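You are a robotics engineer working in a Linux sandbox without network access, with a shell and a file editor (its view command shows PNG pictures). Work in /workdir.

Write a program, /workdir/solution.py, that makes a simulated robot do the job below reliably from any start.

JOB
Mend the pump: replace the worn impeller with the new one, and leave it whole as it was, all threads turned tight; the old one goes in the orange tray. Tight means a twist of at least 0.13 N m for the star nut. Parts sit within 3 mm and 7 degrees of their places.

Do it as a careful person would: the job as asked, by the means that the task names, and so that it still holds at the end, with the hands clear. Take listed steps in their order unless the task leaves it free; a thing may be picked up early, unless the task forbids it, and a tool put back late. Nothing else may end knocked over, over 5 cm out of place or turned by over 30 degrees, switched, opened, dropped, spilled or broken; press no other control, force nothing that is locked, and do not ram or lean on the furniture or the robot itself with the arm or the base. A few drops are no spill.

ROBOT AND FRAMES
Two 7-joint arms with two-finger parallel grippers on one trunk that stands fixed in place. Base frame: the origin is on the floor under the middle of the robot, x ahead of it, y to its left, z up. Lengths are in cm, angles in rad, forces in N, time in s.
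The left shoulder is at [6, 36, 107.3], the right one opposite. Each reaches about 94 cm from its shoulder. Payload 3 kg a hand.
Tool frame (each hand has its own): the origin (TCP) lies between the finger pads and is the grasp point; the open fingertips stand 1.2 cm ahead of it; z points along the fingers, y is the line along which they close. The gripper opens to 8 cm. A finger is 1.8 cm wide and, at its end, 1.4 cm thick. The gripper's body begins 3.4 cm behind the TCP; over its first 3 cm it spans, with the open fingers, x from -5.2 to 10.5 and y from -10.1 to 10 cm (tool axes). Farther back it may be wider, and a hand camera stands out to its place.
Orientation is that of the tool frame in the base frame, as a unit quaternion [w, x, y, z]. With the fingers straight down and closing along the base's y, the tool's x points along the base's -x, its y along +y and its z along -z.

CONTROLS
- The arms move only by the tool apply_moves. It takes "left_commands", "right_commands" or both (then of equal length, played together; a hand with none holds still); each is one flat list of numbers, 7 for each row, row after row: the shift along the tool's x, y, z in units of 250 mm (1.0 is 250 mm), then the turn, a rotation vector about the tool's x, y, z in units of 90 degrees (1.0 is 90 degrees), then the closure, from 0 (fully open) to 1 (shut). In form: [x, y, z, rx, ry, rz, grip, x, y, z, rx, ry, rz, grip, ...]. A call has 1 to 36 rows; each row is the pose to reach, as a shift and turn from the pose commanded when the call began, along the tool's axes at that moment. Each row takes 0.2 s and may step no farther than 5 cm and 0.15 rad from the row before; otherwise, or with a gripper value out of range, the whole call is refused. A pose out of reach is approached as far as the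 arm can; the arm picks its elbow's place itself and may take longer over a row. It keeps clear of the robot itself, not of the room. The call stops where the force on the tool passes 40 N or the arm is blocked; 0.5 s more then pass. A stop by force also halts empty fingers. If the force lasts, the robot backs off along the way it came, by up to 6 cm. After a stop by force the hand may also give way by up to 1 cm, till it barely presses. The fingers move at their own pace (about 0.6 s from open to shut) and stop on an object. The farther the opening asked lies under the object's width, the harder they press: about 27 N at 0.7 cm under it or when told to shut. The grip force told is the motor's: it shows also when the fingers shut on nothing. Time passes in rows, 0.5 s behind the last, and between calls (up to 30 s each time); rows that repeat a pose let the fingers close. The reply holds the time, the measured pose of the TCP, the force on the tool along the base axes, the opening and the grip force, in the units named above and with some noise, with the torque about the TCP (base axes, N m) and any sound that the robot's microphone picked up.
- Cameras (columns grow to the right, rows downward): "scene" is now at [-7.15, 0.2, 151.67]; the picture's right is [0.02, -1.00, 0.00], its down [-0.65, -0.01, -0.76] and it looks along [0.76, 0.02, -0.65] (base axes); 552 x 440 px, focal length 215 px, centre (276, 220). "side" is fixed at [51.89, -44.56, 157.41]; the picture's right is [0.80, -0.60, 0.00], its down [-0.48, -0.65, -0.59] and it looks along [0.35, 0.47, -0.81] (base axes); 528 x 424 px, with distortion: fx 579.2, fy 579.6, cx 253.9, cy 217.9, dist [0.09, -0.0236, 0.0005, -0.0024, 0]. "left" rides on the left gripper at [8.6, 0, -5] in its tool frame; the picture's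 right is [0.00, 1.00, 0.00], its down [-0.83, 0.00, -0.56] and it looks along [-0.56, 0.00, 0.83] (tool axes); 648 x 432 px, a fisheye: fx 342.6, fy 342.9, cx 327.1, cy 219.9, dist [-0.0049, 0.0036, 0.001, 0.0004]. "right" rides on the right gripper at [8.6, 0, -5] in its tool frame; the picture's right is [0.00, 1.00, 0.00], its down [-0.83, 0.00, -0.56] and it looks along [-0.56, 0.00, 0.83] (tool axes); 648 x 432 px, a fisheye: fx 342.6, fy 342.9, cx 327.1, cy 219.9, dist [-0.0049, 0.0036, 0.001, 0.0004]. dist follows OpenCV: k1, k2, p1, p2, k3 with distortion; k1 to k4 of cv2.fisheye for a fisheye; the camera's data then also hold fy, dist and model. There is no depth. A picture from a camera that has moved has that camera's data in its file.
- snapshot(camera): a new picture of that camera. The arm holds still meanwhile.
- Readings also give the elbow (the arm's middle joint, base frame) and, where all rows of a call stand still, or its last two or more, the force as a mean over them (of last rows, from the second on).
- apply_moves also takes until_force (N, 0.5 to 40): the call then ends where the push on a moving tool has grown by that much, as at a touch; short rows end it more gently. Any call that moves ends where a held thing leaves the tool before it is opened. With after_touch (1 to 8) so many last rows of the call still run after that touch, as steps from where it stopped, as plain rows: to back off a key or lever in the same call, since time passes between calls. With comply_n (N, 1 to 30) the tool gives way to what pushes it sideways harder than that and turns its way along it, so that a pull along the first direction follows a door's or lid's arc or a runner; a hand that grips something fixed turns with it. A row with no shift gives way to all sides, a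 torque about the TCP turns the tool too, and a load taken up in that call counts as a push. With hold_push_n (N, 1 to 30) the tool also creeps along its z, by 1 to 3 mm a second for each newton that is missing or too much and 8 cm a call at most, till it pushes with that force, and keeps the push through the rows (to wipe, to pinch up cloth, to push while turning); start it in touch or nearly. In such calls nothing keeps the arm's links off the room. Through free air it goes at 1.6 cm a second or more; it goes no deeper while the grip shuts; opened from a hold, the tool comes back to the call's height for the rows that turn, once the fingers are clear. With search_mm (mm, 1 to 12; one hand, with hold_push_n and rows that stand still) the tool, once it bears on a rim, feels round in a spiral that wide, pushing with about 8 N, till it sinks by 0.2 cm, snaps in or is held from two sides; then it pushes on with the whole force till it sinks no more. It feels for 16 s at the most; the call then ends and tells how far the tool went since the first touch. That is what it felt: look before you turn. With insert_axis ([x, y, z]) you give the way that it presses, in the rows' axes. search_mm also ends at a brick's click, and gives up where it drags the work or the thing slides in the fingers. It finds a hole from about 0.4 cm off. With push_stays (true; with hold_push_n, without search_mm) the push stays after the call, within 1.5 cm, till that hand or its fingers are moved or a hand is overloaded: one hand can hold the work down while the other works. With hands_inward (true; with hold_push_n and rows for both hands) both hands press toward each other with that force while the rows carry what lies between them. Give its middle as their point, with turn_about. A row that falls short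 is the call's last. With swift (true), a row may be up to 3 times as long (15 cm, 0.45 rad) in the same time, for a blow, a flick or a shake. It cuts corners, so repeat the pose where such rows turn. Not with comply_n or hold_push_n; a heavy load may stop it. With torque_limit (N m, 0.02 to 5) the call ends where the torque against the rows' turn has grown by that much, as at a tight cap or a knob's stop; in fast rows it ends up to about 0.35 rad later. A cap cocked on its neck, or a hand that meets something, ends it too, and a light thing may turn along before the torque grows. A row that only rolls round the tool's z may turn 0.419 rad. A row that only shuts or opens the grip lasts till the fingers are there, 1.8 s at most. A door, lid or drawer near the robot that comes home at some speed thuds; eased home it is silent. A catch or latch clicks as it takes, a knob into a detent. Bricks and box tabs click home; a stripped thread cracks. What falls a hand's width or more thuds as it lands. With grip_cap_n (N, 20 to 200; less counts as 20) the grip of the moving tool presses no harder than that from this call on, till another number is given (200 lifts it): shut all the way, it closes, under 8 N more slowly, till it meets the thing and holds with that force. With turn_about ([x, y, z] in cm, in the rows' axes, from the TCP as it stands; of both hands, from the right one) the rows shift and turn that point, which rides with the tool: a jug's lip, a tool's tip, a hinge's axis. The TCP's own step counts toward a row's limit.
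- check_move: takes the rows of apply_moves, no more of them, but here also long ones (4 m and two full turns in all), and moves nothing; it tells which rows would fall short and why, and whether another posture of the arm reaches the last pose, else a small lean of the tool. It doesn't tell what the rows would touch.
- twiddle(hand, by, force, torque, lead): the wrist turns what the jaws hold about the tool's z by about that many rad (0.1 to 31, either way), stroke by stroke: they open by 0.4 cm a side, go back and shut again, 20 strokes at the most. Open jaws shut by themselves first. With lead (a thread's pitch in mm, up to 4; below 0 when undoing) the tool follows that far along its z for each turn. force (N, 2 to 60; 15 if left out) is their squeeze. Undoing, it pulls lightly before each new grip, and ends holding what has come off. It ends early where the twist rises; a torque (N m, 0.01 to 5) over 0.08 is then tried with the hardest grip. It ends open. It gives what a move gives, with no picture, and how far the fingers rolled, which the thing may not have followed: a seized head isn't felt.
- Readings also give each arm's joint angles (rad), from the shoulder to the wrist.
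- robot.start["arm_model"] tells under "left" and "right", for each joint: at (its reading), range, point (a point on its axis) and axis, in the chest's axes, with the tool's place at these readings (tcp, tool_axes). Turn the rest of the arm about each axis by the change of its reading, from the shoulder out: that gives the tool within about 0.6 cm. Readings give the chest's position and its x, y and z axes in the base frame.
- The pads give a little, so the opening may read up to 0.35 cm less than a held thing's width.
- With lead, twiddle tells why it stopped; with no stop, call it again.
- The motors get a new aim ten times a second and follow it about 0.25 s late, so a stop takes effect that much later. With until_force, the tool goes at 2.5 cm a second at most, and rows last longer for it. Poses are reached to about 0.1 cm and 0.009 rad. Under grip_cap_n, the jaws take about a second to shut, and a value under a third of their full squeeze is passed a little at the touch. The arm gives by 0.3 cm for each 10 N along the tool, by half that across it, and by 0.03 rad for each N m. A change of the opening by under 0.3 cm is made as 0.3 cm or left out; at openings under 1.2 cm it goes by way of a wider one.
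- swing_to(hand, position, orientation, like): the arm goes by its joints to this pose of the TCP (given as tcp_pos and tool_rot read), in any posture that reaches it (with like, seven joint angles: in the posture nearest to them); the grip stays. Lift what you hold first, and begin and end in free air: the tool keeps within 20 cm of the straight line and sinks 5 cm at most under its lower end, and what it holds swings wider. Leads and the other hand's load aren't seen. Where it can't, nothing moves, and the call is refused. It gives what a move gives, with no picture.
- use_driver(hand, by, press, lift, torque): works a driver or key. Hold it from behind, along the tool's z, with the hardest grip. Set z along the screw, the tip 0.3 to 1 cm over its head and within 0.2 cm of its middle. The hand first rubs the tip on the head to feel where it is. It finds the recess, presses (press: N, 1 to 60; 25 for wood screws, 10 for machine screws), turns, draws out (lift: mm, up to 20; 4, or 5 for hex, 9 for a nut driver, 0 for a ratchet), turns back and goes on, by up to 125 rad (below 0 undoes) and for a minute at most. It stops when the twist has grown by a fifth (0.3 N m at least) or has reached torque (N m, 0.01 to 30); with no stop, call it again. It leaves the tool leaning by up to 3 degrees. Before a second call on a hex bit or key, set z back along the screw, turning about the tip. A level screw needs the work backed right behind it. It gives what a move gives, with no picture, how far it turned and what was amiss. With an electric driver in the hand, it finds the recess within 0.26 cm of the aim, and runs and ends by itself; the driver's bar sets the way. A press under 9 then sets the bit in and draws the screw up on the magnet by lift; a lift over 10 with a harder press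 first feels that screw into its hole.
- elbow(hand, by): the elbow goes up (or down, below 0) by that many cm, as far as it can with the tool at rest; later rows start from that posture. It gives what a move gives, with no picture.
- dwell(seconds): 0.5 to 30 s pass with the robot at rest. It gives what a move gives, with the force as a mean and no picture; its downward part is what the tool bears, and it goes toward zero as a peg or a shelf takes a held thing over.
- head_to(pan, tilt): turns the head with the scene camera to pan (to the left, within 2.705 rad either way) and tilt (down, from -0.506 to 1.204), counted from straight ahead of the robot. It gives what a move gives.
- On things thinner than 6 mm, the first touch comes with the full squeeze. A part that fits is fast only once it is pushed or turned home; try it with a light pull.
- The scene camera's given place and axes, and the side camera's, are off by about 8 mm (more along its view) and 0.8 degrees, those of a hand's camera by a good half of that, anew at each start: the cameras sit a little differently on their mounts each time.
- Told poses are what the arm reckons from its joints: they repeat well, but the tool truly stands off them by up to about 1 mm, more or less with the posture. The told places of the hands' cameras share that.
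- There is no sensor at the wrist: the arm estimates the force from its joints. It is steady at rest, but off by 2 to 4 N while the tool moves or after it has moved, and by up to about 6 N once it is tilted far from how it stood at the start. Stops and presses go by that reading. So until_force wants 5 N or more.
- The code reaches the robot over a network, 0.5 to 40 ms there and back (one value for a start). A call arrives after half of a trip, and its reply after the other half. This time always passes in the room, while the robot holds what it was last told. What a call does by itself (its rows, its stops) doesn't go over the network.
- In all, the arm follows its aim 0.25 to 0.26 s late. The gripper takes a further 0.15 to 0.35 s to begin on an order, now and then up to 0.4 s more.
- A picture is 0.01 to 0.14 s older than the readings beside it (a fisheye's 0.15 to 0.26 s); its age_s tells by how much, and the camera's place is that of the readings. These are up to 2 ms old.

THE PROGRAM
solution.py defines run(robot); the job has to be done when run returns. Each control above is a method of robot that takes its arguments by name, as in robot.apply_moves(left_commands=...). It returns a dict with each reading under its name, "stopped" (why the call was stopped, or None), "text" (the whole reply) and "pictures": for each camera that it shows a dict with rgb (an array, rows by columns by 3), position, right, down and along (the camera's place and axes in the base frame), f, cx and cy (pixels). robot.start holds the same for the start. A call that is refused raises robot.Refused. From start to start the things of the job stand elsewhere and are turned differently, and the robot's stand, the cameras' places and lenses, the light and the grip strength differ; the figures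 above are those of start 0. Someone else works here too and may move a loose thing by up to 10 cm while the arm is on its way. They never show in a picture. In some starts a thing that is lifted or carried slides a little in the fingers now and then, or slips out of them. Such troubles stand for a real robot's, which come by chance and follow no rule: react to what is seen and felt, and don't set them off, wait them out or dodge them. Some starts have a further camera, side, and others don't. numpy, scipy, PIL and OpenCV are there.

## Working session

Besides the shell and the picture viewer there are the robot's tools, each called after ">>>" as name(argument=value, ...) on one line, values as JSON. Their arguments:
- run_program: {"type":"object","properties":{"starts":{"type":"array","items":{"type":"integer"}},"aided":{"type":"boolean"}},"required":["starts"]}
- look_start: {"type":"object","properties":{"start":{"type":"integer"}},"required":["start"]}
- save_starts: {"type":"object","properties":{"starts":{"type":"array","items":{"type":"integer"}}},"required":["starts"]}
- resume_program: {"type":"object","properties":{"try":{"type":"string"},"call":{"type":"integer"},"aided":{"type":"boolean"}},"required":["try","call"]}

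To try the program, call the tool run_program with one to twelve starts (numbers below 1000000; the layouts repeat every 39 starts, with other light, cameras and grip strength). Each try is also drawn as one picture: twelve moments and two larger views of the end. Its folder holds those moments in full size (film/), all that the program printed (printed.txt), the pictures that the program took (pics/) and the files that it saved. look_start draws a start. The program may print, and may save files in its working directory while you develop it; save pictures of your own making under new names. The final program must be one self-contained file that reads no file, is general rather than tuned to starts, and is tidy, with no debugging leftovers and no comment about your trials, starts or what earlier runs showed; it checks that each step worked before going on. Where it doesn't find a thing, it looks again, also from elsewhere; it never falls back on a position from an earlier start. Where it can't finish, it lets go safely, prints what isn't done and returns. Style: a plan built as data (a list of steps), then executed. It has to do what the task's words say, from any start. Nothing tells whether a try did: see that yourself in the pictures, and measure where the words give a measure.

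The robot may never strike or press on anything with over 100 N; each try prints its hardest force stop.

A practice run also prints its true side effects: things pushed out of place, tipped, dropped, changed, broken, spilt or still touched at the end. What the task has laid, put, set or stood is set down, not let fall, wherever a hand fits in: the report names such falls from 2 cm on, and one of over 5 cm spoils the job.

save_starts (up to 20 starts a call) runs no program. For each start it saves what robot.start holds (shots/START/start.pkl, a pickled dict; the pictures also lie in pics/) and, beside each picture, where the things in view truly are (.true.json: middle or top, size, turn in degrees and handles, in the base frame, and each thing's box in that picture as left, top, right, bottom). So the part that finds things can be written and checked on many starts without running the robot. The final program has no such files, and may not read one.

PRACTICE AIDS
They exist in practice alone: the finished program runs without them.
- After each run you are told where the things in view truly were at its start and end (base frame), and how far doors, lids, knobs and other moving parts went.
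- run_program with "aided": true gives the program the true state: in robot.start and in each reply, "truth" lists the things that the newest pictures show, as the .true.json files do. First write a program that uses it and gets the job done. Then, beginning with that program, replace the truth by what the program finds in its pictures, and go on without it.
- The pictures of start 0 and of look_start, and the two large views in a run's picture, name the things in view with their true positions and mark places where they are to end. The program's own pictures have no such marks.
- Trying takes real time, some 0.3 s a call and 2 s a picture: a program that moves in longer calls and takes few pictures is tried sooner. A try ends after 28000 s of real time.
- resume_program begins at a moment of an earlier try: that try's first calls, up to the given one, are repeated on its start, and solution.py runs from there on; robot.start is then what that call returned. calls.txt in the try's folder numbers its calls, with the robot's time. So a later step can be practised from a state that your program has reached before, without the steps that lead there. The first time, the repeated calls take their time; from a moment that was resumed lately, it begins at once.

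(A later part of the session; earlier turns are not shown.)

```bash
cd /workdir; cat dev/src/c_view.py
```

```text
# ------------------------------------------------------------------ vision

class View:
    """A picture, the camera that took it, and the pixels that are covered in it."""

    def __init__(self, picture, mount=np.eye(4)):
        axes = np.column_stack([picture[key] for key in ("right", "down", "along")])
        self.told = pose(picture["position"], spin(rotvec(axes)))
        self.camera = self.told @ mount
        self.rgb = picture["rgb"].astype(np.float32)
        self.size = np.array(self.rgb.shape[1::-1])
        self.focal = np.array([picture["f"], picture.get("fy", picture["f"])])
        self.middle = np.array([picture["cx"], picture["cy"]])
        self.fisheye = picture.get("model") == "fisheye"
        self.bend = np.r_[picture["dist"][::-1], 1.0] if self.fisheye else None
        self.grid = np.dstack(np.meshgrid(*map(np.arange, self.size)))
        self.covered = np.linalg.norm(self.grid - self.middle, axis=2) > 0.52 * self.size[0]
        soft = cv2.GaussianBlur(self.rgb, (0, 0), 1.0) + 4
        red, green, blue = np.moveaxis(np.log(soft), 2, 0)
        self.tints = np.dstack([red - green, blue - green, np.log(soft.mean(axis=2))])

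    def lens(self, points):
        """Pixels of points given in the camera's frame."""
        off = np.maximum(np.hypot(points[..., 0], points[..., 1]), 1e-9)
        angle = np.arctan2(off, points[..., 2])
        if self.fisheye:
            radius = angle * np.polyval(self.bend, angle ** 2)
        else:
            radius = np.tan(np.minimum(angle, 1.5))
        return points[..., :2] * (radius / off)[..., None] * self.focal + self.middle

    def pixels(self, points):
        return self.lens(apply(invert(self.camera), points))

    def ground(self, pixels, height):
        """Where the rays through pixels meet a level plane."""
        flat = (np.asarray(pixels, float) - self.middle) / self.focal
        radius = np.maximum(np.linalg.norm(flat, axis=-1, keepdims=True), 1e-9)
        angle = radius / np.polyval(self.bend, radius ** 2) if self.fisheye else np.arctan(radius)
        rays = np.concatenate([flat / radius * np.sin(angle), np.cos(angle)], axis=-1)
        rays = rays @ self.camera[:3, :3].T
        eye = self.camera[:3, 3]
        return eye + rays * (height - eye[2]) / np.minimum(rays[..., 2:], -0.02)

    def silhouette(self, shape):
        mask = np.zeros(self.rgb.shape[:2], np.uint8)
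        for prism in shape:
            corners = np.round(self.pixels(hull([prism])) * 8).astype(np.int32)
            cv2.fillConvexPoly(mask, cv2.convexHull(corners), 1, shift=3)
        return mask.astype(bool)

    def without(self, mask):
        """The same view with more of it covered."""
        view = copy.copy(self)
        view.covered = self.covered | mask
        return view

    def behind(self, shape, margin=4):
        return self.without(grown(self.silhouette(shape), margin))

    def past(self, others, shape):
        """The same view, covered by those of the other prisms that stand in front of a shape."""
        points, eye = hull(shape), self.camera[:3, 3]
        return self.behind([prism for prism in others if hidden([prism], points, eye).any()], 2)

    def clear(self, pixels, margin=4):
        """Which pixels lie in the picture and are not covered."""
        inside = ((pixels >= margin) & (pixels < self.size - 1 - margin)).all(axis=-1)
        column, row = np.clip(np.round(pixels), 0, self.size - 1).astype(int).T
        return inside & ~self.covered[row, column]

    def shows(self, shape):
        """The share of a shape that is in sight."""
        return self.clear(self.pixels(skin(shape))).mean()

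    def marks(self, colour):
        """The clear pixels whose tints lie within a colour's bounds."""
        mask = sum(cv2.inRange(self.tints, *np.array(bounds, float).T) // 255 for bounds in colour)
        return (cv2.morphologyEx(mask, cv2.MORPH_OPEN, np.ones((3, 3))) > 0) & ~self.covered

    def bears_out(self, marks, shape, others):
        """The shares of a shape that are in sight, past the others, and of those that are marked."""
        points, eye = skin(shape), self.camera[:3, 3]
        points = points[~hidden(shape, points, eye)]
        pixels = self.pixels(0.75 * points + 0.25 * points.mean(axis=0))
        in_sight = self.clear(pixels) & ~hidden(others, points, eye)
        column, row = np.round(pixels[in_sight]).astype(int).T
        return in_sight.mean(), marks[row, column].sum() / max(len(row), 12)

    def votes(self, marks, points, radius):
        """How much more of the picture is marked right at each point than round about it."""
        sums, pixels = cv2.integral(marks.astype(np.uint8)), self.pixels(points)
        radii = radius * self.focal[0] / np.linalg.norm(points - self.camera[:3, 3], axis=1)

        def share(half):
            (left, top), (right, bottom) = (
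                np.clip(np.round(pixels + side * half[:, None]), 0, self.size).astype(int).T
                for side in (-1, 1))
            marked = sums[bottom, right] - sums[top, right] - sums[bottom, left] + sums[top, left]
            return marked / (2 * half) ** 2

        return share(0.7 * radii) - share(1.8 * radii)

    def balance(self, board):
        """Count the tints (log of red/green, blue/green and brightness) from the board's.

        board marks the pixels that look toward it; it is the least red thing there.
        """
        tints = self.tints[board & ~self.covered]
        if len(tints):
            teal = tints[:, 0] < np.percentile(tints[:, 0], 20) + 0.1
            self.tints = self.tints - np.median(tints[teal], axis=0)

    def tones(self):
        """The picture as brightness and two stressed colour differences."""
        red, green, blue = np.moveaxis(cv2.GaussianBlur(self.rgb, (0, 0), 0.6), 2, 0)
        return np.stack([(red + green + blue) / 3, red - green, 0.7 * (green - blue)])


def best(found):
    """Of tuples that begin with a score, the one that scores highest."""
    return max(found, key=lambda scored: scored[0])


def grown(mask, by):
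    return cv2.dilate(mask.astype(np.uint8), np.ones((2 * by + 1,) * 2, np.uint8)).astype(bool)


def blobs(mask, least=20):
    """The connected patches of a mask, largest first."""
    count, labels, stats, _ = cv2.connectedComponentsWithStats(mask.astype(np.uint8))
    areas = stats[:, cv2.CC_STAT_AREA]
    order = sorted(range(1, count), key=lambda label: -areas[label])
    return [labels == label for label in order[:8] if areas[label] >= least]


def centroid(mask):
    moments = cv2.moments(mask.astype(np.uint8))
    return np.array([moments["m10"], moments["m01"]]) / moments["m00"]


def find_board(view, level):
    """The blue-green job board as a flat prism, or None if it is not all in the picture."""
    for redness in (-0.1, -0.05, -0.15, 0.0):
        for blob in blobs(view.marks([((-0.7, redness), (-0.2, 0.25), (2.7, 9))]), 1000):
            points = view.ground(view.grid[blob], level)[:, :2].astype(np.float32)
            middle, size, angle = cv2.minAreaRect(points)
            if 25 < min(size) < 35 and 58 < max(size) < 74:
                yaw = radians(angle + 90 * (size[0] > size[1]))
                return Prism(-1, 0, half=np.sort(size) / 2,
                             frame=upright((*middle, level), wrap(2 * yaw) / 2))
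    return None


def settle(view, marks, shape, frame):
    """Slide a shape over the marked pixels; gives how well it covers them, and where."""
    height = hull(placed(shape, frame))[:, 2].mean()
    for _ in range(4):
        inner = view.silhouette(placed(shape, frame)) & ~view.covered
        near = grown(inner, 2 + int(0.25 * math.sqrt(inner.sum()))) & marks
        if not near.any():
            return 0.0, frame
        here, there = view.ground([centroid(inner), centroid(near)], height)
        frame = shifted(frame, there - here)
        if np.linalg.norm(there - here) < 0.1:
            break
    return (inner & near).sum() / (inner | near).sum(), frame


def explain(view, marks, blob, kind, height):
    """The pose, standing at that height, in which a kind best explains a blob."""
    foot = view.ground(centroid(blob), height + kind.middle()[2]) - kind.middle()
    expected = view.silhouette(placed(kind.shape, pose(foot))).sum()
    if not 0.3 * expected < blob.sum() < 3 * expected:
        return 0.0, None
    return best(settle(view, marks, kind.shape, upright(foot, yaw)) for yaw in kind.yaws())


class Sighting:
    """A shape's edges as matched in one view. Poses here are in the camera's frame."""

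    def __init__(self, view, shape):
        self.view, self.shape, self.tones = view, shape, view.tones()

    def outline(self, frame):
        eye = invert(frame)[:3, 3]
        spacing = 2.5 * np.linalg.norm(eye) / self.view.focal[0]
        lines = [prism.edges(eye, spacing) for prism in self.shape if prism.drawn]
        points, tangents = map(np.vstack, zip(*lines))
        pixels = self.view.lens(apply(frame, points))
        run = self.view.lens(apply(frame, points + 0.01 * tangents)) - pixels
        run /= np.maximum(np.linalg.norm(run, axis=1, keepdims=True), 1e-9)
        keep = self.view.clear(pixels) & ~hidden(self.shape, points, eye)
        self.points, self.normals = points[keep], run[keep] @ [[0, 1], [-1, 0]]
        return pixels[keep]

    def slide(self, pixels, reach):
        """The shift of the whole outline that best lines it up with the picture's edges."""
        rows, columns = np.gradient(self.tones, axis=(1, 2))
        slope = columns + 1j * rows
        field = (slope ** 2).sum(axis=0) / ((np.abs(slope) ** 2).sum(axis=0) + 9)
        field = cv2.GaussianBlur(np.dstack([field.real, field.imag]), (0, 0), 1.2)
        field = np.pad(field, ((reach, reach), (reach, reach), (0, 0)))
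        twice = (self.normals @ [1, 1j]) ** 2
        score = np.zeros((2 * reach + 1,) * 2)
        for (column, row), way in zip(np.round(pixels).astype(int), twice):
            patch = field[row:row + 2 * reach + 1, column:column + 2 * reach + 1]
            score += patch[..., 0] * way.real + patch[..., 1] * way.imag
        return np.array(np.unravel_index(score.argmax(), score.shape))[::-1] - reach

    def match(self, frame, reach, slide=0):
        """Look across each outline point for the picture's edge."""
        pixels = self.outline(frame)
        if slide:
            pixels = pixels + self.slide(pixels, slide)
        offsets = np.arange(-reach - 1.5, reach + 1.75, 0.5)
        across = pixels[:, None] + offsets[:, None] * self.normals[:, None]
        run = (self.normals @ [[0, 1], [-1, 0]])[:, None]
        grid = np.stack([across - 1.2 * run, across, across + 1.2 * run])
        profile = np.stack([map_coordinates(tone, [grid[..., 1], grid[..., 0]], order=1,
                                            mode="nearest").mean(axis=0) for tone in self.tones])
        step = np.linalg.norm(profile[..., 4:] - profile[..., :-4], axis=0)
        left, centre, right = step[:, :-2], step[:, 1:-1], step[:, 2:]
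        offsets = offsets[3:-3]
        merit = (centre >= left) * (centre > right) * centre / (centre + 12)
        merit = merit * np.exp(-(offsets / reach) ** 2) * (centre > 3.5)
        peak = np.arange(len(pixels)), merit.argmax(axis=1)
        curve = np.minimum(left - 2 * centre + right, -1e-6)[peak]
        found = offsets[peak[1]] + np.clip(0.25 * (left - right)[peak] / curve, -0.3, 0.3)
        self.targets = pixels + found[:, None] * self.normals
        self.weights = (merit[peak] > 0) * (centre / (centre + 8))[peak]

    def misses(self, frame):
        return ((self.view.lens(apply(frame, self.points)) - self.targets) * self.normals).sum(1)

    def share(self, frame):
        """The share of the outline that lies on an edge of the picture."""
        pixels_per_cm = self.view.focal[0] / np.linalg.norm(apply(frame, self.points), axis=1)
        near = np.abs(self.misses(frame)) < np.maximum(0.035 * pixels_per_cm, 1.2)
        return (near & (self.weights > 0)).sum() / max(len(self.points), 20)


def fit(sightings, frames, spread, slide=0):
    """Find the numbers x for which frames(x) lays each shape on its picture's edges.

    spread is how far each number may be expected from 0. Returns x and, for each
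    sighting, the share of its outline that was found.
    """
    spread = np.asarray(spread, float)
    x = np.zeros(len(spread))

    def misses(at):
        return np.concatenate([s.misses(f) for s, f in zip(sightings, frames(at))])

    for stage, reach in enumerate((5, 4, 2.5, 2)):
        for sighting, frame in zip(sightings, frames(x)):
            sighting.match(frame, reach, slide * (stage == 0))
        strength = np.concatenate([s.weights for s in sightings])
        for scale in [30] * bool(slide and stage == 0) + [reach / 2, reach / 3, reach / 3]:
            now = misses(x)
            slope = np.column_stack([(misses(x + 1e-4 * unit) - now) / 1e-4
                                     for unit in np.eye(len(x))])
            weight = 0.3 * strength / (1 + (now / scale) ** 2) ** 2
            x -= np.linalg.solve(slope.T * weight @ slope + np.diag(spread ** -2.0),
                                 slope.T * weight @ now + x / spread ** 2)
    return x, [sighting.share(frame) for sighting, frame in zip(sightings, frames(x))]


def fit_standing(view, shape, guesses, spread, slide=0):
    """Refine where a shape stands (x, y, z, yaw), from guess after guess until it fits well.

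    Gives the best share found, and the pose.
    """
    sighting, fits = Sighting(view, shape), []
    for guess in guesses:
        def moved(x):
            return turned(shifted(guess, x[:3]), x[3])

        x, (share,) = fit([sighting], lambda x: [invert(view.camera) @ moved(x)], spread, slide)
        fits.append((share, moved(x)))
        if share > 0.75:
            break
    return best(fits)


def tumbled(views, kind, place):
    """Poses of a part near a place, at all tilts, each drawn into the patches of its colour."""
    gaps = []
    for view in views:
        _, patches = cv2.connectedComponents(np.uint8(view.marks(kind.colour) | view.covered))
        near = patches[view.silhouette([Prism(-1, 1, 1.5, frame=pose(place))])]
        gaps.append(cv2.distanceTransform(np.uint8(~np.isin(patches, near[near > 0])), cv2.DIST_L2, 3))
    points = hull(kind.shape) - kind.middle()
    points = points[::len(points) // 60 + 1]
    points -= 0.1 * points / np.linalg.norm(points, axis=1, keepdims=True)

    def strays(x, start):
        moved = apply(nudged(start, x), points)
        return np.concatenate([map_coordinates(gap, view.pixels(moved).T[::-1], order=1, mode="nearest")
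                               for view, gap in zip(views, gaps)] + [x * (1, 1, 1, 20, 20, 20)])

    leans = np.radians([(0, 0), (0, 180), *itertools.product(range(0, 360, 30), (45, 90, 135))])
    fits = []
    for lean, yaw in itertools.product(leans, kind.yaws()[::8]):
        start = pose(place, Rotation.from_euler("ZYZ", (*lean, yaw)).as_matrix())
        found = least_squares(strays, np.zeros(6), args=[start], loss="soft_l1", f_scale=3,
                              x_scale=(1, 1, 1, 0.3, 0.3, 0.3), max_nfev=40)
        fits.append((found.cost, nudged(start, found.x) @ pose(-kind.middle())))
    return [frame for _, frame in sorted(fits, key=lambda pair: pair[0])[:len(leans)]]


def fit_fallen(views, kind, place):
    """Find how a part lies near a place; gives the share found and the pose, upright if in doubt."""
    sightings, fits = [Sighting(view, kind.shape) for view in views], []
    for guess in tumbled(views, kind, place):
        def frames(x):
            return [invert(view.camera) @ shifted(nudged(guess, x[:6]), slack)
                    for view, slack in zip(views, x[6:].reshape(-1, 3))]

        x, shares = fit(sightings, frames, [0.5] * 3 + [0.2] * 3 + [0.03] * 3 * len(views))
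        frame, counts = nudged(guess, x[:6]), [len(sighting.points) for sighting in sightings]
        found = np.dot(shares, counts)
        fits.append((found - sum(counts) / 2 + 7 * frame[2, 2], found / max(sum(counts), 100), frame))
    return best(fits)[1:]


def is_shadow(view, shape, frame):
    """Whether a dark patch lacks the edges that a shape standing there would have."""
    return fit_standing(view, shape, [frame], (0.5, 0.5, 0.001, 1e-4))[0] < 0.33


def swivelled(frame, degrees=(0, 3, -3, 6, -6, 9, -9, 13, -13)):
    return [turned(frame, radians(angle)) for angle in degrees]


def fit_mount(sightings, mount, frame, unsure):
    """Refine a hand camera's mount together with the pose of a shape seen in several views.

    unsure is how far that pose may be off. Gives the share found, the mount and the pose.
    """
    def moved(x):
        return nudged(mount, x[:6]), turned(shifted(frame, (x[6], x[7], 0)), x[8])

    def frames(x):
        camera, shape = moved(x)
        return [invert(sighting.view.told @ camera) @ shifted(shape, slack)
                for sighting, slack in zip(sightings, x[9:].reshape(-1, 3))]

    spread = [0.4, 0.4, 0.7] + [0.01] * 3 + [unsure, unsure, 0.05 * unsure]
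    for slide in (35, 8, 8, 8, 8):
        x, shares = fit(sightings, frames, spread + [0.03] * 3 * len(sightings), slide)
        mount, frame = moved(x)
        if np.linalg.norm(x[:3]) < 0.05:
            break
    return np.mean(shares), mount, frame
```

```bash
cd /workdir; cat dev/src/d_bench.py dev/src/e_hand.py
```

```text
# ------------------------------------------------- what is known of the bench

class Bench:
    """The board, the pump and the things on them, as last seen.

    A nut's two ends look alike, so top is the way that the last part let go was pointing.
    """

    def __init__(self):
        self.level = 75.0
        self.board = None
        self.pump = None
        self.things = []
        self.lost = []
        self.top = UP

    def where(self, thing):
        return self.pump @ thing.frame if thing.slot else thing.frame

    def solid(self, thing):
        return placed(thing.kind.shape, self.where(thing))

    def solids(self, things):
        return [prism for thing in things for prism in self.solid(thing)]

    def in_slot(self, slot):
        return next((thing for thing in self.things if thing.slot is slot), None)

    def loose(self, kind):
        return [thing for thing in self.things if thing.kind is kind and not thing.slot]

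    def pump_shape(self, but=None):
        """The motor and all that is fitted to it, in the pump's frame."""
        fitted = [thing for thing in self.things if thing.slot and thing is not but]
        return MOTOR + [prism for thing in fitted for prism in placed(thing.kind.shape, thing.frame)]

    def in_tray(self, frame):
        return any(distance(self.solid(tray), (*frame[:2, 3], self.level + 1)) < 0
                   for tray in self.loose(TRAY))

    def floor(self, frame):
        """The height at which a thing stands there: on the board or in the tray."""
        return self.level + 0.4 * self.in_tray(frame)

    def missing(self, held=None):
        """The kinds of which a thing is not accounted for."""
        return [kind for kind in KINDS
                if sum(thing.kind is kind for thing in self.things) + (kind is held) < kind.count]

    def on_board(self, view):
        """Balance the view's tints on the board; gives it with only the near board left clear."""
        ground, eye = view.ground(view.grid, self.level), view.camera[:3, 3]
        board = self.board.outside(ground)[0] < -0.6
        view.balance(board)
        return view.without(~board | (np.linalg.norm(ground - eye, axis=2) > 2.6 * (eye[2] - self.level)))

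    def find_pump(self, view):
        """Find the whole pump by its housing; True if it is in the view."""
        board = self.on_board(view)
        marks = board.marks(HOUSING.colour)
        found = [explain(board, marks, blob, HOUSING, self.level + FLANGE) for blob in blobs(marks)]
        score, frame = best([(0, None), *found])
        if score < 0.45:
            return False
        self.things = [Thing(slot.kinds[-1], slot.seat, slot) for slot in SLOTS]
        share, self.pump = fit_standing(view, self.pump_shape(), swivelled(frame, (0, -120, 120)),
                                        (1, 1, 0.01, 0.2), slide=8)
        return share > 0.35

    def refit_pump(self, view):
        """Follow the pump: it may shift on the board, and the arm's reckoning errs a little."""
        shape = self.pump_shape()
        share, frame = fit_standing(view, shape, [self.pump], (0.15, 0.15, 0.12, 0.01), slide=6)
        if share < 0.5:
            share, frame = fit_standing(view, shape, swivelled(self.pump), (1, 1, 0.12, 0.1), 30)
        if share < 0.5:
            raise Trouble("the pump does not look as it should")
        self.pump = frame

    def in_its_slot(self, view, kind, slot):
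        """The part that a view shows in a slot, as it sits there, or None."""
        known = self.in_slot(slot)
        expected, least = (known.lift(), 0.25) if known else (0.0, 0.5)
        others = placed(self.pump_shape(but=known), self.pump)
        seat, marks = self.pump @ slot.seat, view.marks(kind.colour)
        lifts = sorted(np.arange(0, slot.pin + 0.1, 0.25), key=lambda lift: abs(lift - expected))
        guesses = [raised(seat, lift) for lift in lifts]
        guesses = [guess for guess in guesses
                   if view.bears_out(marks, placed(kind.shape, guess), others)[1] > least]
        if not guesses:
            return None
        share, frame = fit_standing(view, kind.shape, guesses, (0.04, 0.04, 0.3, 0.005))
        frame = raised(seat, frame[2, 3] - seat[2, 3])
        if kind.period and share < 0.6:
            share, frame = fit_standing(view, kind.shape, swivelled(guesses[0]), (1, 1, 0.4, 0.2), 30)
        return Thing(kind, invert(self.pump) @ frame, slot) if share > 0.25 else None

    def on_its_spot(self, view, thing):
        """The pose in which a close view shows a loose thing about where it was, or None."""
        kind = thing.kind
        view = view.past(placed(self.pump_shape(), self.pump), self.solid(thing))
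        score, guess = settle(view, view.marks(kind.colour), kind.shape, thing.frame)
        guess = guess if score > 0.7 else thing.frame
        guesses, swivel = (swivelled(guess), 0.2) if kind.period else ([guess], 1e-4)
        share, frame = best(fit_standing(view, kind.shape, guesses, (0.5, 0.5, 0.001, swivel), slide)
                            for slide in (0, 14))
        return frame if share > (0.15 if kind is TRAY else 0.35) else None

    def locate(self, view, thing):
        """Measure a thing's pose in a close view; one that is not found there is lost.

        If other views have since shown a lost thing in the very same place, they are trusted.
        """
        kind, frame = thing.kind, None
        if thing.slot:
            with suppress(Trouble):
                self.refit_pump(view)
                seen = self.in_its_slot(view, kind, thing.slot)
                frame = seen and seen.frame
        else:
            frame = self.on_its_spot(view, thing)
        if frame is not None and thing in self.things:
            thing.frame = frame
        elif not any(lost.kind is kind and apart(self.where(lost), self.where(thing)) < 0.5
                     for lost in self.lost):
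            self.lost.append(thing)
            self.forget(thing)
            raise Trouble(f"the {kind.name} is not as it should be")
        elif thing not in self.things:
            self.things.append(thing)

    def forget(self, thing):
        self.things = [other for other in self.things if other is not thing]

    def update(self, view, held=None):
        """Bring the list of loose things up to date with a view."""
        view = self.on_board(view).behind(placed(self.pump_shape(), self.pump), 6)
        for kind in KINDS:
            count = kind.count - sum(thing.kind is kind for thing in self.things if thing.slot)
            seen, unseen = self.spot(view, kind)
            others = [thing for thing in self.things if thing.slot or thing.kind is not kind]
            self.things = others + (seen + unseen)[:count - (kind is held)]
            if kind is not TRAY:
                view = view.behind(self.solids(seen), 2)

    def spot(self, view, kind):
        """Things of a kind that a view shows, and known ones that are out of its sight."""
        seen, unseen = [], []
        marks = view.marks(kind.colour)
        for thing in self.loose(kind):
            others = [other for other in self.things if other is not thing
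                      and not (other.kind is TRAY and self.in_tray(thing.frame))]
            in_sight, marked = view.bears_out(marks, self.solid(thing), self.solids(others))
            if in_sight < 0.6:
                unseen.append(thing)
            elif marked > 0.4:
                seen.append(thing)
        marks &= ~grown(view.silhouette(self.solids(seen + unseen)), 3)
        found = [explain(view, marks, blob, kind, self.level) for blob in blobs(marks)]
        for score, frame in sorted(found, key=lambda pair: -pair[0]):
            if score > 0.55 and view.shows(placed(kind.shape, frame)) > 0.6:
                if kind is not TRAY:
                    frame[2, 3] = self.floor(frame)
                if kind is not NUT or not is_shadow(view, kind.shape, frame):
                    seen.append(Thing(kind, frame))
        return seen, unseen

    def likely_places(self, views, kind):
        """Points above the board where several views show the colour of a missing part."""
        radius = np.ptp(hull(kind.shape), axis=0).mean() / 2
        steps = [np.arange(-half, half, 0.5) for half in self.board.half] + [np.arange(0.5, 11, 0.5)]
        points = apply(self.board.frame, np.stack(np.meshgrid(*steps), axis=-1).reshape(-1, 3))
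        points = points[distance(self.clutter(), points) > 0.3]
        alike = self.solids(thing for thing in self.things if thing.kind is kind)
        votes = [view.votes(view.behind(alike, 1).marks(kind.colour), points, radius) for view in views]
        scores = np.sort(votes, axis=0)[-3:].mean(axis=0)
        places = []
        while scores.max() > 0.42 and len(places) < 3:
            places.append(points[scores.argmax()])
            scores *= np.linalg.norm(points - places[-1], axis=1) > 2 * radius + 1
        return places

    def fallen_at(self, views, kind, place):
        """The part that several views show near a place, however it lies, or None."""
        core = [Prism(-0.3, 0.3, 0.5, frame=pose(place))]
        share, frame = fit_fallen([view.past(self.clutter(), core) for view in views], kind, place)
        if share < 0.58 or distance(self.clutter(), apply(frame, kind.middle())) < -0.4:
            return None
        if kind is NUT and frame[:3, 2] @ self.top < 0:
            frame = frame @ downward(2 * kind.middle())
        standing = frame[2, 2] > 0.985 and (frame[2, 3] < self.floor(frame) + 0.5 or any(
            kind in slot.kinds and apart(frame, self.pump @ slot.seat) < 0.4 for slot in SLOTS))
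        return Thing(kind, frame, fallen=not standing, on_its_head=frame[2, 2] < -0.3)

    def clutter(self):
        """The solid things on the board."""
        return placed(MOTOR, self.pump) + self.solids(
            thing for thing in self.things if thing.kind is not TRAY)

    def obstacles(self, but=None):
        """Points on all that stands on the board."""
        others = self.solids(thing for thing in self.things if thing is not but)
        return skin(placed(MOTOR, self.pump) + others)

    def room(self, solid, points, below):
        """How far a solid keeps from the points, other than those well below it.

        There is no room in the board, nor behind it, where the leaflet stands.
        """
        corners = hull(solid)
        lowest = corners[:, 2].min()
        behind = apply(self.board.back, corners)[:, 0].max() - self.board.half[0]
        if lowest < self.level + 0.1 or behind > 6:
            return 0.0
        return distance(solid, points[points[:, 2] > lowest - below]).min(initial=9.0)

    def free_spots(self, kind, hands):
        """Places on the board in easy reach of the hands, near the pump and away from the tray."""
        steps = [np.arange(-half, half, 1.5) for half in self.board.half]
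        spots = apply(self.board.frame, [(x, y, 0) for x, y in itertools.product(*steps)])
        spots[:, 2] = self.level
        facing = upright((0, 0, 0), heading(self.pump))
        feet = spots[:, None] + hull(placed(kind.shape, facing))[::5]
        free = self.board.outside(feet)[0].max(axis=1) < -2.5
        for points, margin in ((self.obstacles(), 3), (skin(placed(MOTOR, self.pump)), 5.5)):
            gaps, _ = KDTree(points[:, :2]).query(feet[..., :2], distance_upper_bound=margin)
            free &= gaps.min(axis=1) > margin
        by_leaning, costs = 3.0 * (len(hands) - 1), []
        for spot in (shifted(facing, spot) for spot in spots[free]):
            stretch = max(hand.overreach(downward(spot[:3, 3])) for hand in hands)
            aside = sum(apart(spot, tray.frame) for tray in self.loose(TRAY))
            if stretch < by_leaning:
                costs.append((apart(spot, self.pump) - 0.5 * aside + max(stretch + 8, 0), spot))
        return [spot for _, spot in sorted(costs, key=lambda pair: pair[0])[:24:2]]

    def tray_spots(self):
        """Places for an impeller in the tray, its middle first."""
        offsets = sorted(itertools.product((0, -2.3, 2.3), (0, -1.3, 1.3)), key=np.linalg.norm)
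        return [tray.frame @ pose((x, y, 0.4)) for tray in self.loose(TRAY) for x, y in offsets]


# ------------------------------------------------------------------- a hand

class Hand:
    """One arm with its gripper and camera."""

    def __init__(self, robot, side):
        self.robot, self.side = robot, side
        start = robot.start
        self.shoulder = (np.array(start["arm_model"][side]["point"][0]) @ start["chest axes"]
                         + start["chest position"])
        self.outward = 1 if side == "left" else -1
        self.rest = downward(self.shoulder + (39, 2 * self.outward, -2))
        self.heard = ""
        self.read(start)
        self.eye = apply(invert(self.tool), start["pictures"][side]["position"])
        self.opening = self.gap
        self.mount, self.calibrated = np.eye(4), False
        self.load, self.firm = None, True

    def read(self, reply):
        position, (w, x, y, z), self.gap, (_, _, self.upthrust), (_, _, self.twist) = (
            reply[f"{self.side}_{key}"]
            for key in ("tcp_pos", "tool_rot", "finger_gap", "force", "torque"))
        self.tool = pose(position, Rotation.from_quat((x, y, z, w)).as_matrix())
        self.stopped = reply["stopped"]
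        self.heard += "".join(line for line in reply["text"].splitlines() if line.startswith("heard"))

    def bearing(self, frame):
        """The heading from the shoulder to a pose."""
        x, y, _ = frame[:3, 3] - self.shoulder
        return math.atan2(y, x)

    def middle_roll(self, frame):
        """The tool's heading there with the wrist in the middle of its range."""
        return self.bearing(frame) - self.outward * radians(45)

    def roll(self, tool):
        """The tool's heading, counted the way the wrist can go."""
        middle = self.middle_roll(tool)
        return middle + wrap(heading(tool) - middle)

    def overreach(self, tool):
        """How much too far the wrist would be from the shoulder."""
        axis = tool[:3, 2]
        wrist = tool[:3, 3] - 20.7 * axis - self.shoulder
        along = wrist @ axis
        return math.hypot(np.linalg.norm(wrist - along * axis) - 8.8, along) - 70.8

    def reaches(self, tool, spare=0.0):
        return (self.overreach(tool) < -spare
                and abs(self.roll(tool) - self.middle_roll(tool)) < radians(145))

    def within_reach(self, tool):
        """The pose, drawn toward the shoulder as far as it has to be."""
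        bearing = self.bearing(tool)
        excess = max(self.overreach(tool) - 0.3, 0)
        return shifted(tool, -excess * np.array([math.cos(bearing), math.sin(bearing), 0]))

    def holds(self, thing):
        return self.opening == 0 and abs(self.gap + 0.05 - thing.width) < 0.4 + 0.4 * thing.fallen

    def shape(self):
        """All that moves with the tool, with room for empty fingers to open."""
        if self.load:
            return hand_shape(self.load.width) + placed(self.load.kind.shape, self.load.frame)
        return [box((-1.1, 1.1), (-6.4, 6.4), (-3.4, 1.2))] + hand_shape(0)[4:]

    def line(self, start, goal, step):
        """Tool poses at most a step apart from start to goal."""
        first, last = self.roll(start), self.roll(goal)
        lean = turned(start, -first)[:3, :3]
        change = rotvec(lean.T @ turned(goal, -last)[:3, :3])
        way = goal[:3, 3] - start[:3, 3]
        count = 1 + int(max(np.linalg.norm(way) / step,
                            (abs(last - first) + np.linalg.norm(change)) / 0.13))
        return [self.within_reach(turned(pose(start[:3, 3] + part * way, lean @ spin(part * change)),
                                         first + part * (last - first)))
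                for part in np.arange(1, count + 1) / count]

    def play(self, rows, **options):
        """Run rows of (pose from the tool as it stands, opening); False if they were stopped."""
        numbers = [[*step[:3, 3] / 25, *rotvec(step[:3, :3]) / radians(90), 1 - min(opening, 8) / 8]
                   for step, opening in rows]
        commands = {f"{self.side}_commands": np.ravel(numbers).tolist()}
        self.read(self.robot.apply_moves(**commands, **options))
        self.opening = rows[-1][1]
        if self.load and not self.holds(self.load):
            name, self.load = self.load.kind.name, None
            raise Trouble(f"the {name} has slipped out of the fingers")
        return not self.stopped

    def follow(self, path, **options):
        """Go through tool poses; False if it was stopped."""
        return all(self.play([(invert(self.tool) @ tool, self.opening) for tool in path[at:at + 20]],
                             **options) for at in range(0, len(path), 20))

    def move(self, *goals):
        """Go through free air by straight lines, and come to rest."""
        step = 1.0 if self.load else 3.5
        path = sum((self.line(*leg, step) for leg in zip((self.tool, *goals), goals)), [])
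        for _ in range(2):
            if not self.follow(path + [goals[-1]] * 2):
                raise Trouble(f"the {self.side} hand was stopped: {self.stopped}")
            if np.linalg.norm(self.tool[:3, 3] - goals[-1][:3, 3]) < 0.5:
                return
            path = self.line(self.tool, goals[-1], step)
        raise Trouble(f"the {self.side} hand fell short")

    def feel(self, goal, step, force=6):
        """Go straight toward a pose until something resists; gives the way that is left."""
        self.follow(self.line(self.tool, goal, step), until_force=force)
        return np.linalg.norm(goal[:3, 3] - self.tool[:3, 3])

    def jaws(self, opening):
        self.play([(np.eye(4), opening)])

    def turn(self, angle, count):
        """Steps that turn the tool about the upright line through its TCP."""
        axis = UP @ self.tool[:3, :3]
        return [pose(rotation=spin(axis * angle * part / count)) for part in range(count + 1)]

    def look(self):
        picture = self.robot.snapshot(camera=self.side)["pictures"][self.side]
        fingers = placed(hand_shape(round(self.gap, 1))[:4], self.tool)
        return View(picture, self.mount).behind(fingers, 5)
```

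```bash
cd /workdir; cat dev/src/f_plan.py; sed -n 1,260p dev/src/g_job.py
```

```text
# -------------------------------------------------- choosing poses and routes

HOVER = 4.0
PLAY = 0.9
STROKE_OPENING = 2.45
NOTCH = radians(6)
YAWS = np.radians(np.arange(-180, 180, 10))
PITCHES = np.radians((0, 11, -11, 22, -22, 27, -33))

# A grip is a pitch and the least room that the hand must keep from other things.
GRIPS = [(pitch, 0.25) for pitch in PITCHES]
CRAMPED_GRIPS = [(STEEP, 0.25)] + [(pitch, 0.05) for pitch in (STEEP, *PITCHES)]


def ranked(bench, hand, tools, width, but=None, spare=0.0, least=0.25):
    """Those of the tool poses that the hand can take, the roomiest and easiest first."""
    tools = [tool for tool in tools if hand.reaches(tool, spare)]
    if not tools:
        return []
    points, shape = bench.obstacles(but), hand_shape(width + PLAY, tip=0.9)
    rooms = [bench.room(placed(shape, tool), points, 0.15) for tool in tools]
    merits = [(min(room, 1.2) - 0.25 * abs(hand.roll(tool) - hand.bearing(tool))
               - 0.15 * abs(hand.roll(tool) - hand.roll(hand.tool)), tool)
              for room, tool in zip(rooms, tools) if room > least]
    return [tool for _, tool in sorted(merits, key=lambda pair: -pair[0])]


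def underfoot(load, axes):
    """The frame with these level axes, in the tool's, down to which a held part can be lowered."""
    frame = pose(load.frame[:3, 3], axes)
    corners = hull(placed(load.kind.shape, load.frame) + hand_shape(load.width)[:2])
    return frame @ pose((0, 0, min(apply(invert(frame), corners)[:, 2].min(), 0)))


def levelling(frame):
    """Level axes, in the tool's, at the pitch that brings a held frame most nearly upright."""
    pitch = np.clip(math.atan2(-frame[0, 2], -frame[2, 2]), STEEP, PITCHES.max())
    return downward((0, 0, 0), 0, pitch)[:3, :3].T


def placing(bench, hand, load, targets, but=None, spare=0.0):
    """The best tool pose that stands a held part on the first target where it can, or None."""
    tipped = [spin((0, tip, 0)) @ load.frame[:3, :3] for tip in load.kind.tips]
    for axes, target in itertools.product([levelling(load.frame)] if load.fallen else tipped, targets):
        hold = invert(underfoot(load, axes))
        turns = [0] if load.kind.period and not load.fallen else YAWS - heading(target @ hold)
        tools = [turned(target, turn) @ hold for turn in turns]
        for tool in ranked(bench, hand, tools, load.width, but, spare):
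            return tool
    return None


def righting(bench, hand, thing):
    """The grasp on a fallen part from which the hand can stand it most nearly upright, or None."""
    def uprightness(tool):
        held = invert(tool) @ frame
        return min(levelling(held)[:, 2] @ held[:3, 2], 0.94)

    kind, frame, grasps = thing.kind, thing.frame, []
    if len(kind.shape) == 1:
        base, ledge = pose(apply(frame, kind.middle())), -0.9
    elif thing.on_its_head:
        base, ledge = frame @ downward((0, 0, 0)), -1.5
    else:
        base, ledge = frame, kind.ledge
    for pitch in (*PITCHES, STEEP, -STEEP):
        tools = [base @ grasp(ledge, pose(), yaw, pitch) for yaw in YAWS]
        grasps += ranked(bench, hand, [tool for tool in tools if tool[2, 2] < -0.68], thing.width, least=0.1)
    return max(grasps, key=uprightness, default=None)


def picking(bench, hand, thing, targets, grips=GRIPS):
    """The least leaning grasp that sees a thing and can take it to a target, or None.

    Some reach and some tipping are kept in reserve for when the target is seen from close by.
    """
    kind, frame = thing.kind, bench.where(thing)
    others = placed(bench.pump_shape(but=thing), bench.pump)
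    top = apply(frame, [(0, 0, kind.ledge + 1.6)])
    for pitch, least in grips:
        tools = [grasp(kind.ledge, frame, yaw, pitch) for yaw in YAWS]
        tools = [tool for tool in ranked(bench, hand, tools, kind.width, thing, least=least)
                 if not hidden(others, top, apply(raised(tool, HOVER), hand.eye))[0]]
        wary = replace(kind, tips=[tip for tip in kind.tips if abs(tip) <= abs(pitch)])
        for tool in tools if kind.period else tools[:1]:
            load = Thing(wary, invert(tool) @ frame)
            if placing(bench, hand, load, targets, thing, spare=0.3) is not None:
                return tool
    return None


def stroke(bench, hand, nut, way):
    """The tool pose where a wide stroke on a nut ends, and the turn back to its start.

    way is 1 to undo the nut and -1 to do it up.
    """
    frame = raised(bench.pump @ nut.slot.seat, 0.15)
    points, shape = bench.obstacles(nut), hand_shape(STROKE_OPENING)
    yaws = (round(hand.middle_roll(frame) / NOTCH) + np.arange(-24, 25)) * NOTCH
    strokes = []
    for pitch in PITCHES[:6]:
        tools = [grasp(NUT.ledge, frame, yaw, pitch) for yaw in yaws[::-way]]
        free = [hand.reaches(tool) and bench.room(placed(shape, tool), points, 0.15) > 0.2
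                for tool in tools]
        for last, tool in enumerate(tools):
            notches = len(list(itertools.takewhile(bool, free[last:last + 17]))) - 1
            merit = notches - 4 * abs(pitch) - 0.2 * abs(hand.roll(tool) - hand.roll(hand.tool))
            strokes.append((merit, notches, tool))
        if max(notches for _, notches, _ in strokes) >= 14:
            break
    _, notches, tool = best(strokes)
    if notches < 10:
        raise Trouble("there is no room to turn the nut")
    return tool, -way * notches * NOTCH


def route(bench, hand, goal):
    """The two poses between which the hand crosses, as low as is safe, to a goal."""
    points, shape = bench.obstacles(), hand.shape()
    lowest = bench.level + (0 if hand.load else 7)
    for height in np.arange(lowest, bench.level + 32, 1.0):
        start, end = (raised(tool, max(height - tool[2, 3], 0)) for tool in (hand.tool, goal))
        if all(bench.room(placed(shape, tool), points, 0.7) > 0.7
               for tool in [start, end] + hand.line(start, end, 1.5)):
            return start, end
    raise Trouble("there is no way past the things on the board")


# ------------------------------------------------------------------ the work

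TIGHT, TWIST_MARGIN = 0.13, 0.05
RIDDEN = 0.11


class Job:
    """The steps of the job. Each looks at how things stand, so that it can be repeated."""

    def __init__(self, robot):
        self.robot = robot
        self.bench = Bench()
        self.hands = self.left, self.right = Hand(robot, "left"), Hand(robot, "right")

    # Getting about and looking.

    def travel(self, hand, goal, opening=None):
        start, end = route(self.bench, hand, goal)
        if opening is None or abs(opening - hand.opening) < 0.1:
            hand.move(start, end, goal)
            return
        if start[2, 3] > hand.tool[2, 3] + 0.1:
            hand.move(start)
        hand.opening = opening
        hand.move(end, goal)
        hand.jaws(opening)

    def use(self, hand):
        """Get the other hand out of the way, and this one's camera ready."""
        for other in self.hands:
            if other is not hand and apart(other.tool, other.rest) > 2:
                self.travel(other, raised(other.tool, max(self.bench.level + 16 - other.tool[2, 3], 0)))
                self.travel(other, other.rest)
        if not hand.calibrated:
            self.calibrate(hand)

    def look(self, hand):
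        """Take a picture and note what it shows of the loose things and of the hand's load."""
        view = hand.look()
        if hand.load:
            self.measure_load(hand, view)
            view = view.behind(placed(hand.load.kind.shape, hand.tool @ hand.load.frame), 8)
        self.bench.update(view, hand.load and hand.load.kind)
        return view

    def measure_load(self, hand, view):
        load = hand.load

        def moved(x):
            return pose(x[:3], spin(x[3:])) @ load.frame

        x, (share,) = fit([Sighting(view, load.kind.shape)],
                          lambda x: [invert(view.camera) @ hand.tool @ moved(x)],
                          (0.1, 0.05, 0.12, 0.003, 0.01, 0.03), slide=14)
        hand.firm = hand.firm and share > 0.3 and abs(x[0]) < 0.2 and -0.3 < x[2] < 0.5
        if hand.firm:
            load.frame = moved(x)

    def approach(self, hand, choose, height, seen=lambda view: None, opening=None):
        """Hover over the tool pose that choose gives, until a look from there bears it out."""
        tool = choose()
        for looks_left in (3, 2, 1, 0):
            if tool is None:
                raise Trouble("the hand has no way to get there")
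            self.travel(hand, raised(tool, height), opening)
            if looks_left:
                seen(self.look(hand))
                tool, before = choose(), tool
                if tool is not None and apart(tool, before) < 0.7 and np.allclose(
                        tool[:3, :3], before[:3, :3], atol=0.25):
                    hand.move(raised(tool, height))
                    break
        return tool

    def overview(self, hand, offset=(0, 0), yaw=0.0, height=31):
        return hand.within_reach(downward(
            apply(self.bench.board.frame, (offset[0] - 2.5, offset[1], height)), yaw))

    def round_the_pump(self, hand):
        """Tool poses that show the pump from three sides."""
        above = self.bench.pump[:3, 3] + 9.3 * UP
        middle = hand.middle_roll(self.bench.pump)
        return [hand.within_reach(downward(above, middle + hand.outward * radians(turn))
                                  @ pose((0, aside, 0)))
                for turn, aside in ((95, -2.5), (-5, 3.5), (-105, -2.5))]

    # Finding things.

    def find_board(self):
        views = [View(self.robot.start["pictures"][name]) for name in ("left", "right", "scene")]
        pans = [0.0, 0.5, -0.5]
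        while views or pans:
            if not views:
                self.robot.head_to(pan=pans.pop(0), tilt=0.7)
                views = [View(self.robot.snapshot(camera="scene")["pictures"]["scene"])]
            self.bench.board = find_board(views.pop(0), self.bench.level)
            if self.bench.board:
                self.right.move(self.right.rest)
                return
        raise Trouble("the job board is not to be seen")

    def find_pump(self):
        bench, hand = self.bench, self.left
        for offset in ((0, 0), (-4, 10), (-4, -10)):
            hand.move(self.overview(hand, offset))
            view = hand.look()
            bench.board = find_board(view, bench.level) or bench.board
            if bench.find_pump(copy.copy(view)):
                bench.update(view)
                return
        bench.pump = None
        raise Trouble("the pump is not to be seen")

    def touch_board(self):
        """Feel the board's height with the shut fingers."""
        bench, hand = self.bench, self.left
        tool = self.approach(hand, lambda: placing(
            bench, hand, Thing(KEEPER, invert(grasp(KEEPER.ledge, pose(), 0, 0))),
            bench.free_spots(KEEPER, [hand])), 6, opening=0)
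        if hand.feel(raised(tool, -5), 0.1) < 0.3:
            raise Trouble("the fingers do not meet the board")
        touch = hand.tool
        hand.move(raised(touch, 0.6))
        if hand.feel(raised(touch, -0.8), 0.1) < 0.3:
            raise Trouble("the fingers do not meet the board again")
        rise = hand.tool[2, 3] - 1.2 - bench.level
        bench.level += rise
        bench.pump = raised(bench.pump, rise)
        for thing in bench.things:
            thing.frame = raised(thing.frame, 0 if thing.slot else rise)

    def calibrate(self, hand):
        """Find how the hand's camera sits on its mount, and with the first hand the pump's pose."""
        bench, sightings = self.bench, []
        for tool in self.round_the_pump(hand)[::-1] + [self.overview(hand)]:
            self.travel(hand, tool, opening=8)
            sightings.append(Sighting(hand.look(), bench.pump_shape()))
        unsure, fits = 0.03 if self.left.calibrated else 1.0, []
        for depth in (0, 1.3, -1.3):
            fits.append(fit_mount(sightings, pose((0, 0, depth)), bench.pump, unsure))
            if fits[-1][0] > 0.66:
                break
        share, mount, pump = best(fits)
        if share < 0.52:
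            raise Trouble("the pictures of the pump do not agree")
        if not self.left.calibrated:
            bench.things = [thing for thing in bench.things if thing.slot]
        hand.mount, hand.calibrated, bench.pump = mount, True, pump

    def take_stock(self):
        """Look from one place after another until every thing is accounted for."""
        bench, hand = self.bench, self.left
        self.use(hand)
        lookouts = [self.overview(hand), *self.round_the_pump(hand)]
        lookouts += [self.overview(hand, (x, y), radians(yaw), 18)
                     for x, y, yaw in ((2, 18, 0), (8, 8, -150), (8, -8, -150), (2, -16, 0))]
        for tool in lookouts:
            self.travel(hand, tool, opening=8)
            view = self.look(hand)
            for slot, kind in itertools.product(SLOTS, bench.missing()):
                if kind in slot.kinds and kind in bench.missing() and not bench.in_slot(slot) \
                        and tool[2, 3] < bench.level + 15:
                    bench.things += filter(None, [bench.in_its_slot(view, kind, slot)])
            if not bench.missing():
                return
        raise Trouble(f"the {bench.missing()[0].name} is not to be seen")

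    def look_round(self, place):
        """Views of a place from four sides."""
        bench, hand, views = self.bench, self.left, []
        x, y, z = apply(bench.board.back, place)
        above = apply(bench.board.frame, (min(x, bench.board.half[0] - 9), y, max(z, 2) + 13))
        for turn in np.radians((135, 45, -45, -135)):
            tool = downward(above, hand.middle_roll(pose(above)) + turn) @ pose((3, 0, 0))
            self.travel(hand, hand.within_reach(tool), opening=8)
            views.append(hand.look())
            bench.on_board(views[-1])
        return views

    def hunt(self, kind):
        """A missing part, however it lies near where a hand last worked, or None."""
        bench = self.bench
        x, y, _ = max(self.hands, key=lambda hand: apart(hand.tool, hand.rest)).tool[:3, 3]
        self.use(self.left)
        places = bench.likely_places(self.look_round((x, y, bench.level + 6)), kind)
        found = (bench.fallen_at(self.look_round(place), kind, place) for place in places)
        return next(filter(None, found), None)

    def find(self, kind):
        """The loose thing of a kind that is nearest to the pump."""
        if not self.bench.loose(kind):
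            raise Trouble(f"the {kind.name} is not on the board")
        return min(self.bench.loose(kind), key=lambda thing: apart(thing.frame, self.bench.pump))

    # Handling parts.

    def pick(self, hand, thing, choose):
        """Grasp a thing in the way that choose gives, and lift it clear."""
        bench, kind = self.bench, thing.kind
        self.use(hand)
        tool = self.approach(hand, choose, HOVER,
                             lambda view: thing.fallen or bench.locate(view, thing), thing.width + PLAY)
        short = hand.feel(tool, 0.5, force=8)
        if short > (1.1 if thing.fallen else 0.25):
            raise Trouble(f"the fingers met something above the {kind.name}")
        hand.move(raised(tool, short + 0.05) if thing.fallen and hand.stopped else tool)
        self.grip(hand, thing)
        frame = invert(hand.tool) @ bench.where(thing)
        frame[1, 3] = 0
        if thing.slot or thing.fallen:
            self.pull_off(hand, thing)
        bench.forget(thing)
        hand.load, hand.firm = replace(thing, frame=frame, slot=None), True
        hand.move(raised(hand.tool, 0 if thing.slot else 1.5))

    def grip(self, hand, thing):
        hand.jaws(0)
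        if not hand.holds(thing):
            self.bench.forget(thing)
            raise Trouble(f"the fingers missed the {thing.kind.name}")

    def pull_off(self, hand, thing):
        """Draw a part off its shaft or studs, and back if the pump's weight comes with it."""
        start, unloaded = hand.tool, hand.upthrust
        way = thing.frame[:3, 2] if thing.frame[2, 2] > 0.25 else UP
        for length in (1.0, (thing.slot or HOUSING_SLOT).pin + 0.8):
            if hand.feel(shifted(start, length * way), 0.3, force=14) > 0.4 \
                    or hand.upthrust < unloaded - 7.5:
                hand.feel(start, 0.3, force=14)
                raise Trouble(f"the {thing.kind.name} does not come off")

    def fetch(self, thing, targets):
        """Pick a thing up with a hand that can take it to a target; gives that hand."""
        for _ in range(3):
            for hand in self.hands:
                choose = partial(picking, self.bench, hand, thing, targets)
                if choose() is not None:
                    self.pick(hand, thing, choose)
                    return hand
            thing = self.make_room(thing)
        raise Trouble(f"neither hand can take the {thing.kind.name} there")

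    def make_room(self, thing):
        """Move a thing to where both hands get at it, or else a neighbour out of its way."""
        bench = self.bench
        neighbours = [other for other in bench.things
                      if other is not thing and not other.slot and not bench.in_tray(other.frame)]
        neighbours.sort(key=lambda other: apart(other.frame, bench.where(thing)))
        for moved, grips, hand in itertools.product([thing, *neighbours[:2]],
                                                    (GRIPS, CRAMPED_GRIPS), self.hands):
            def spots():
                return bench.free_spots(moved.kind, self.hands) or bench.free_spots(moved.kind, [hand])

            choose = partial(picking, bench, hand, moved, spots(), grips)
            if choose() is not None:
                self.pick(hand, moved, choose)
                parked = self.set_down(hand, spots)
                return parked if moved is thing else thing
        raise Trouble(f"neither hand gets at the {thing.kind.name}")
```

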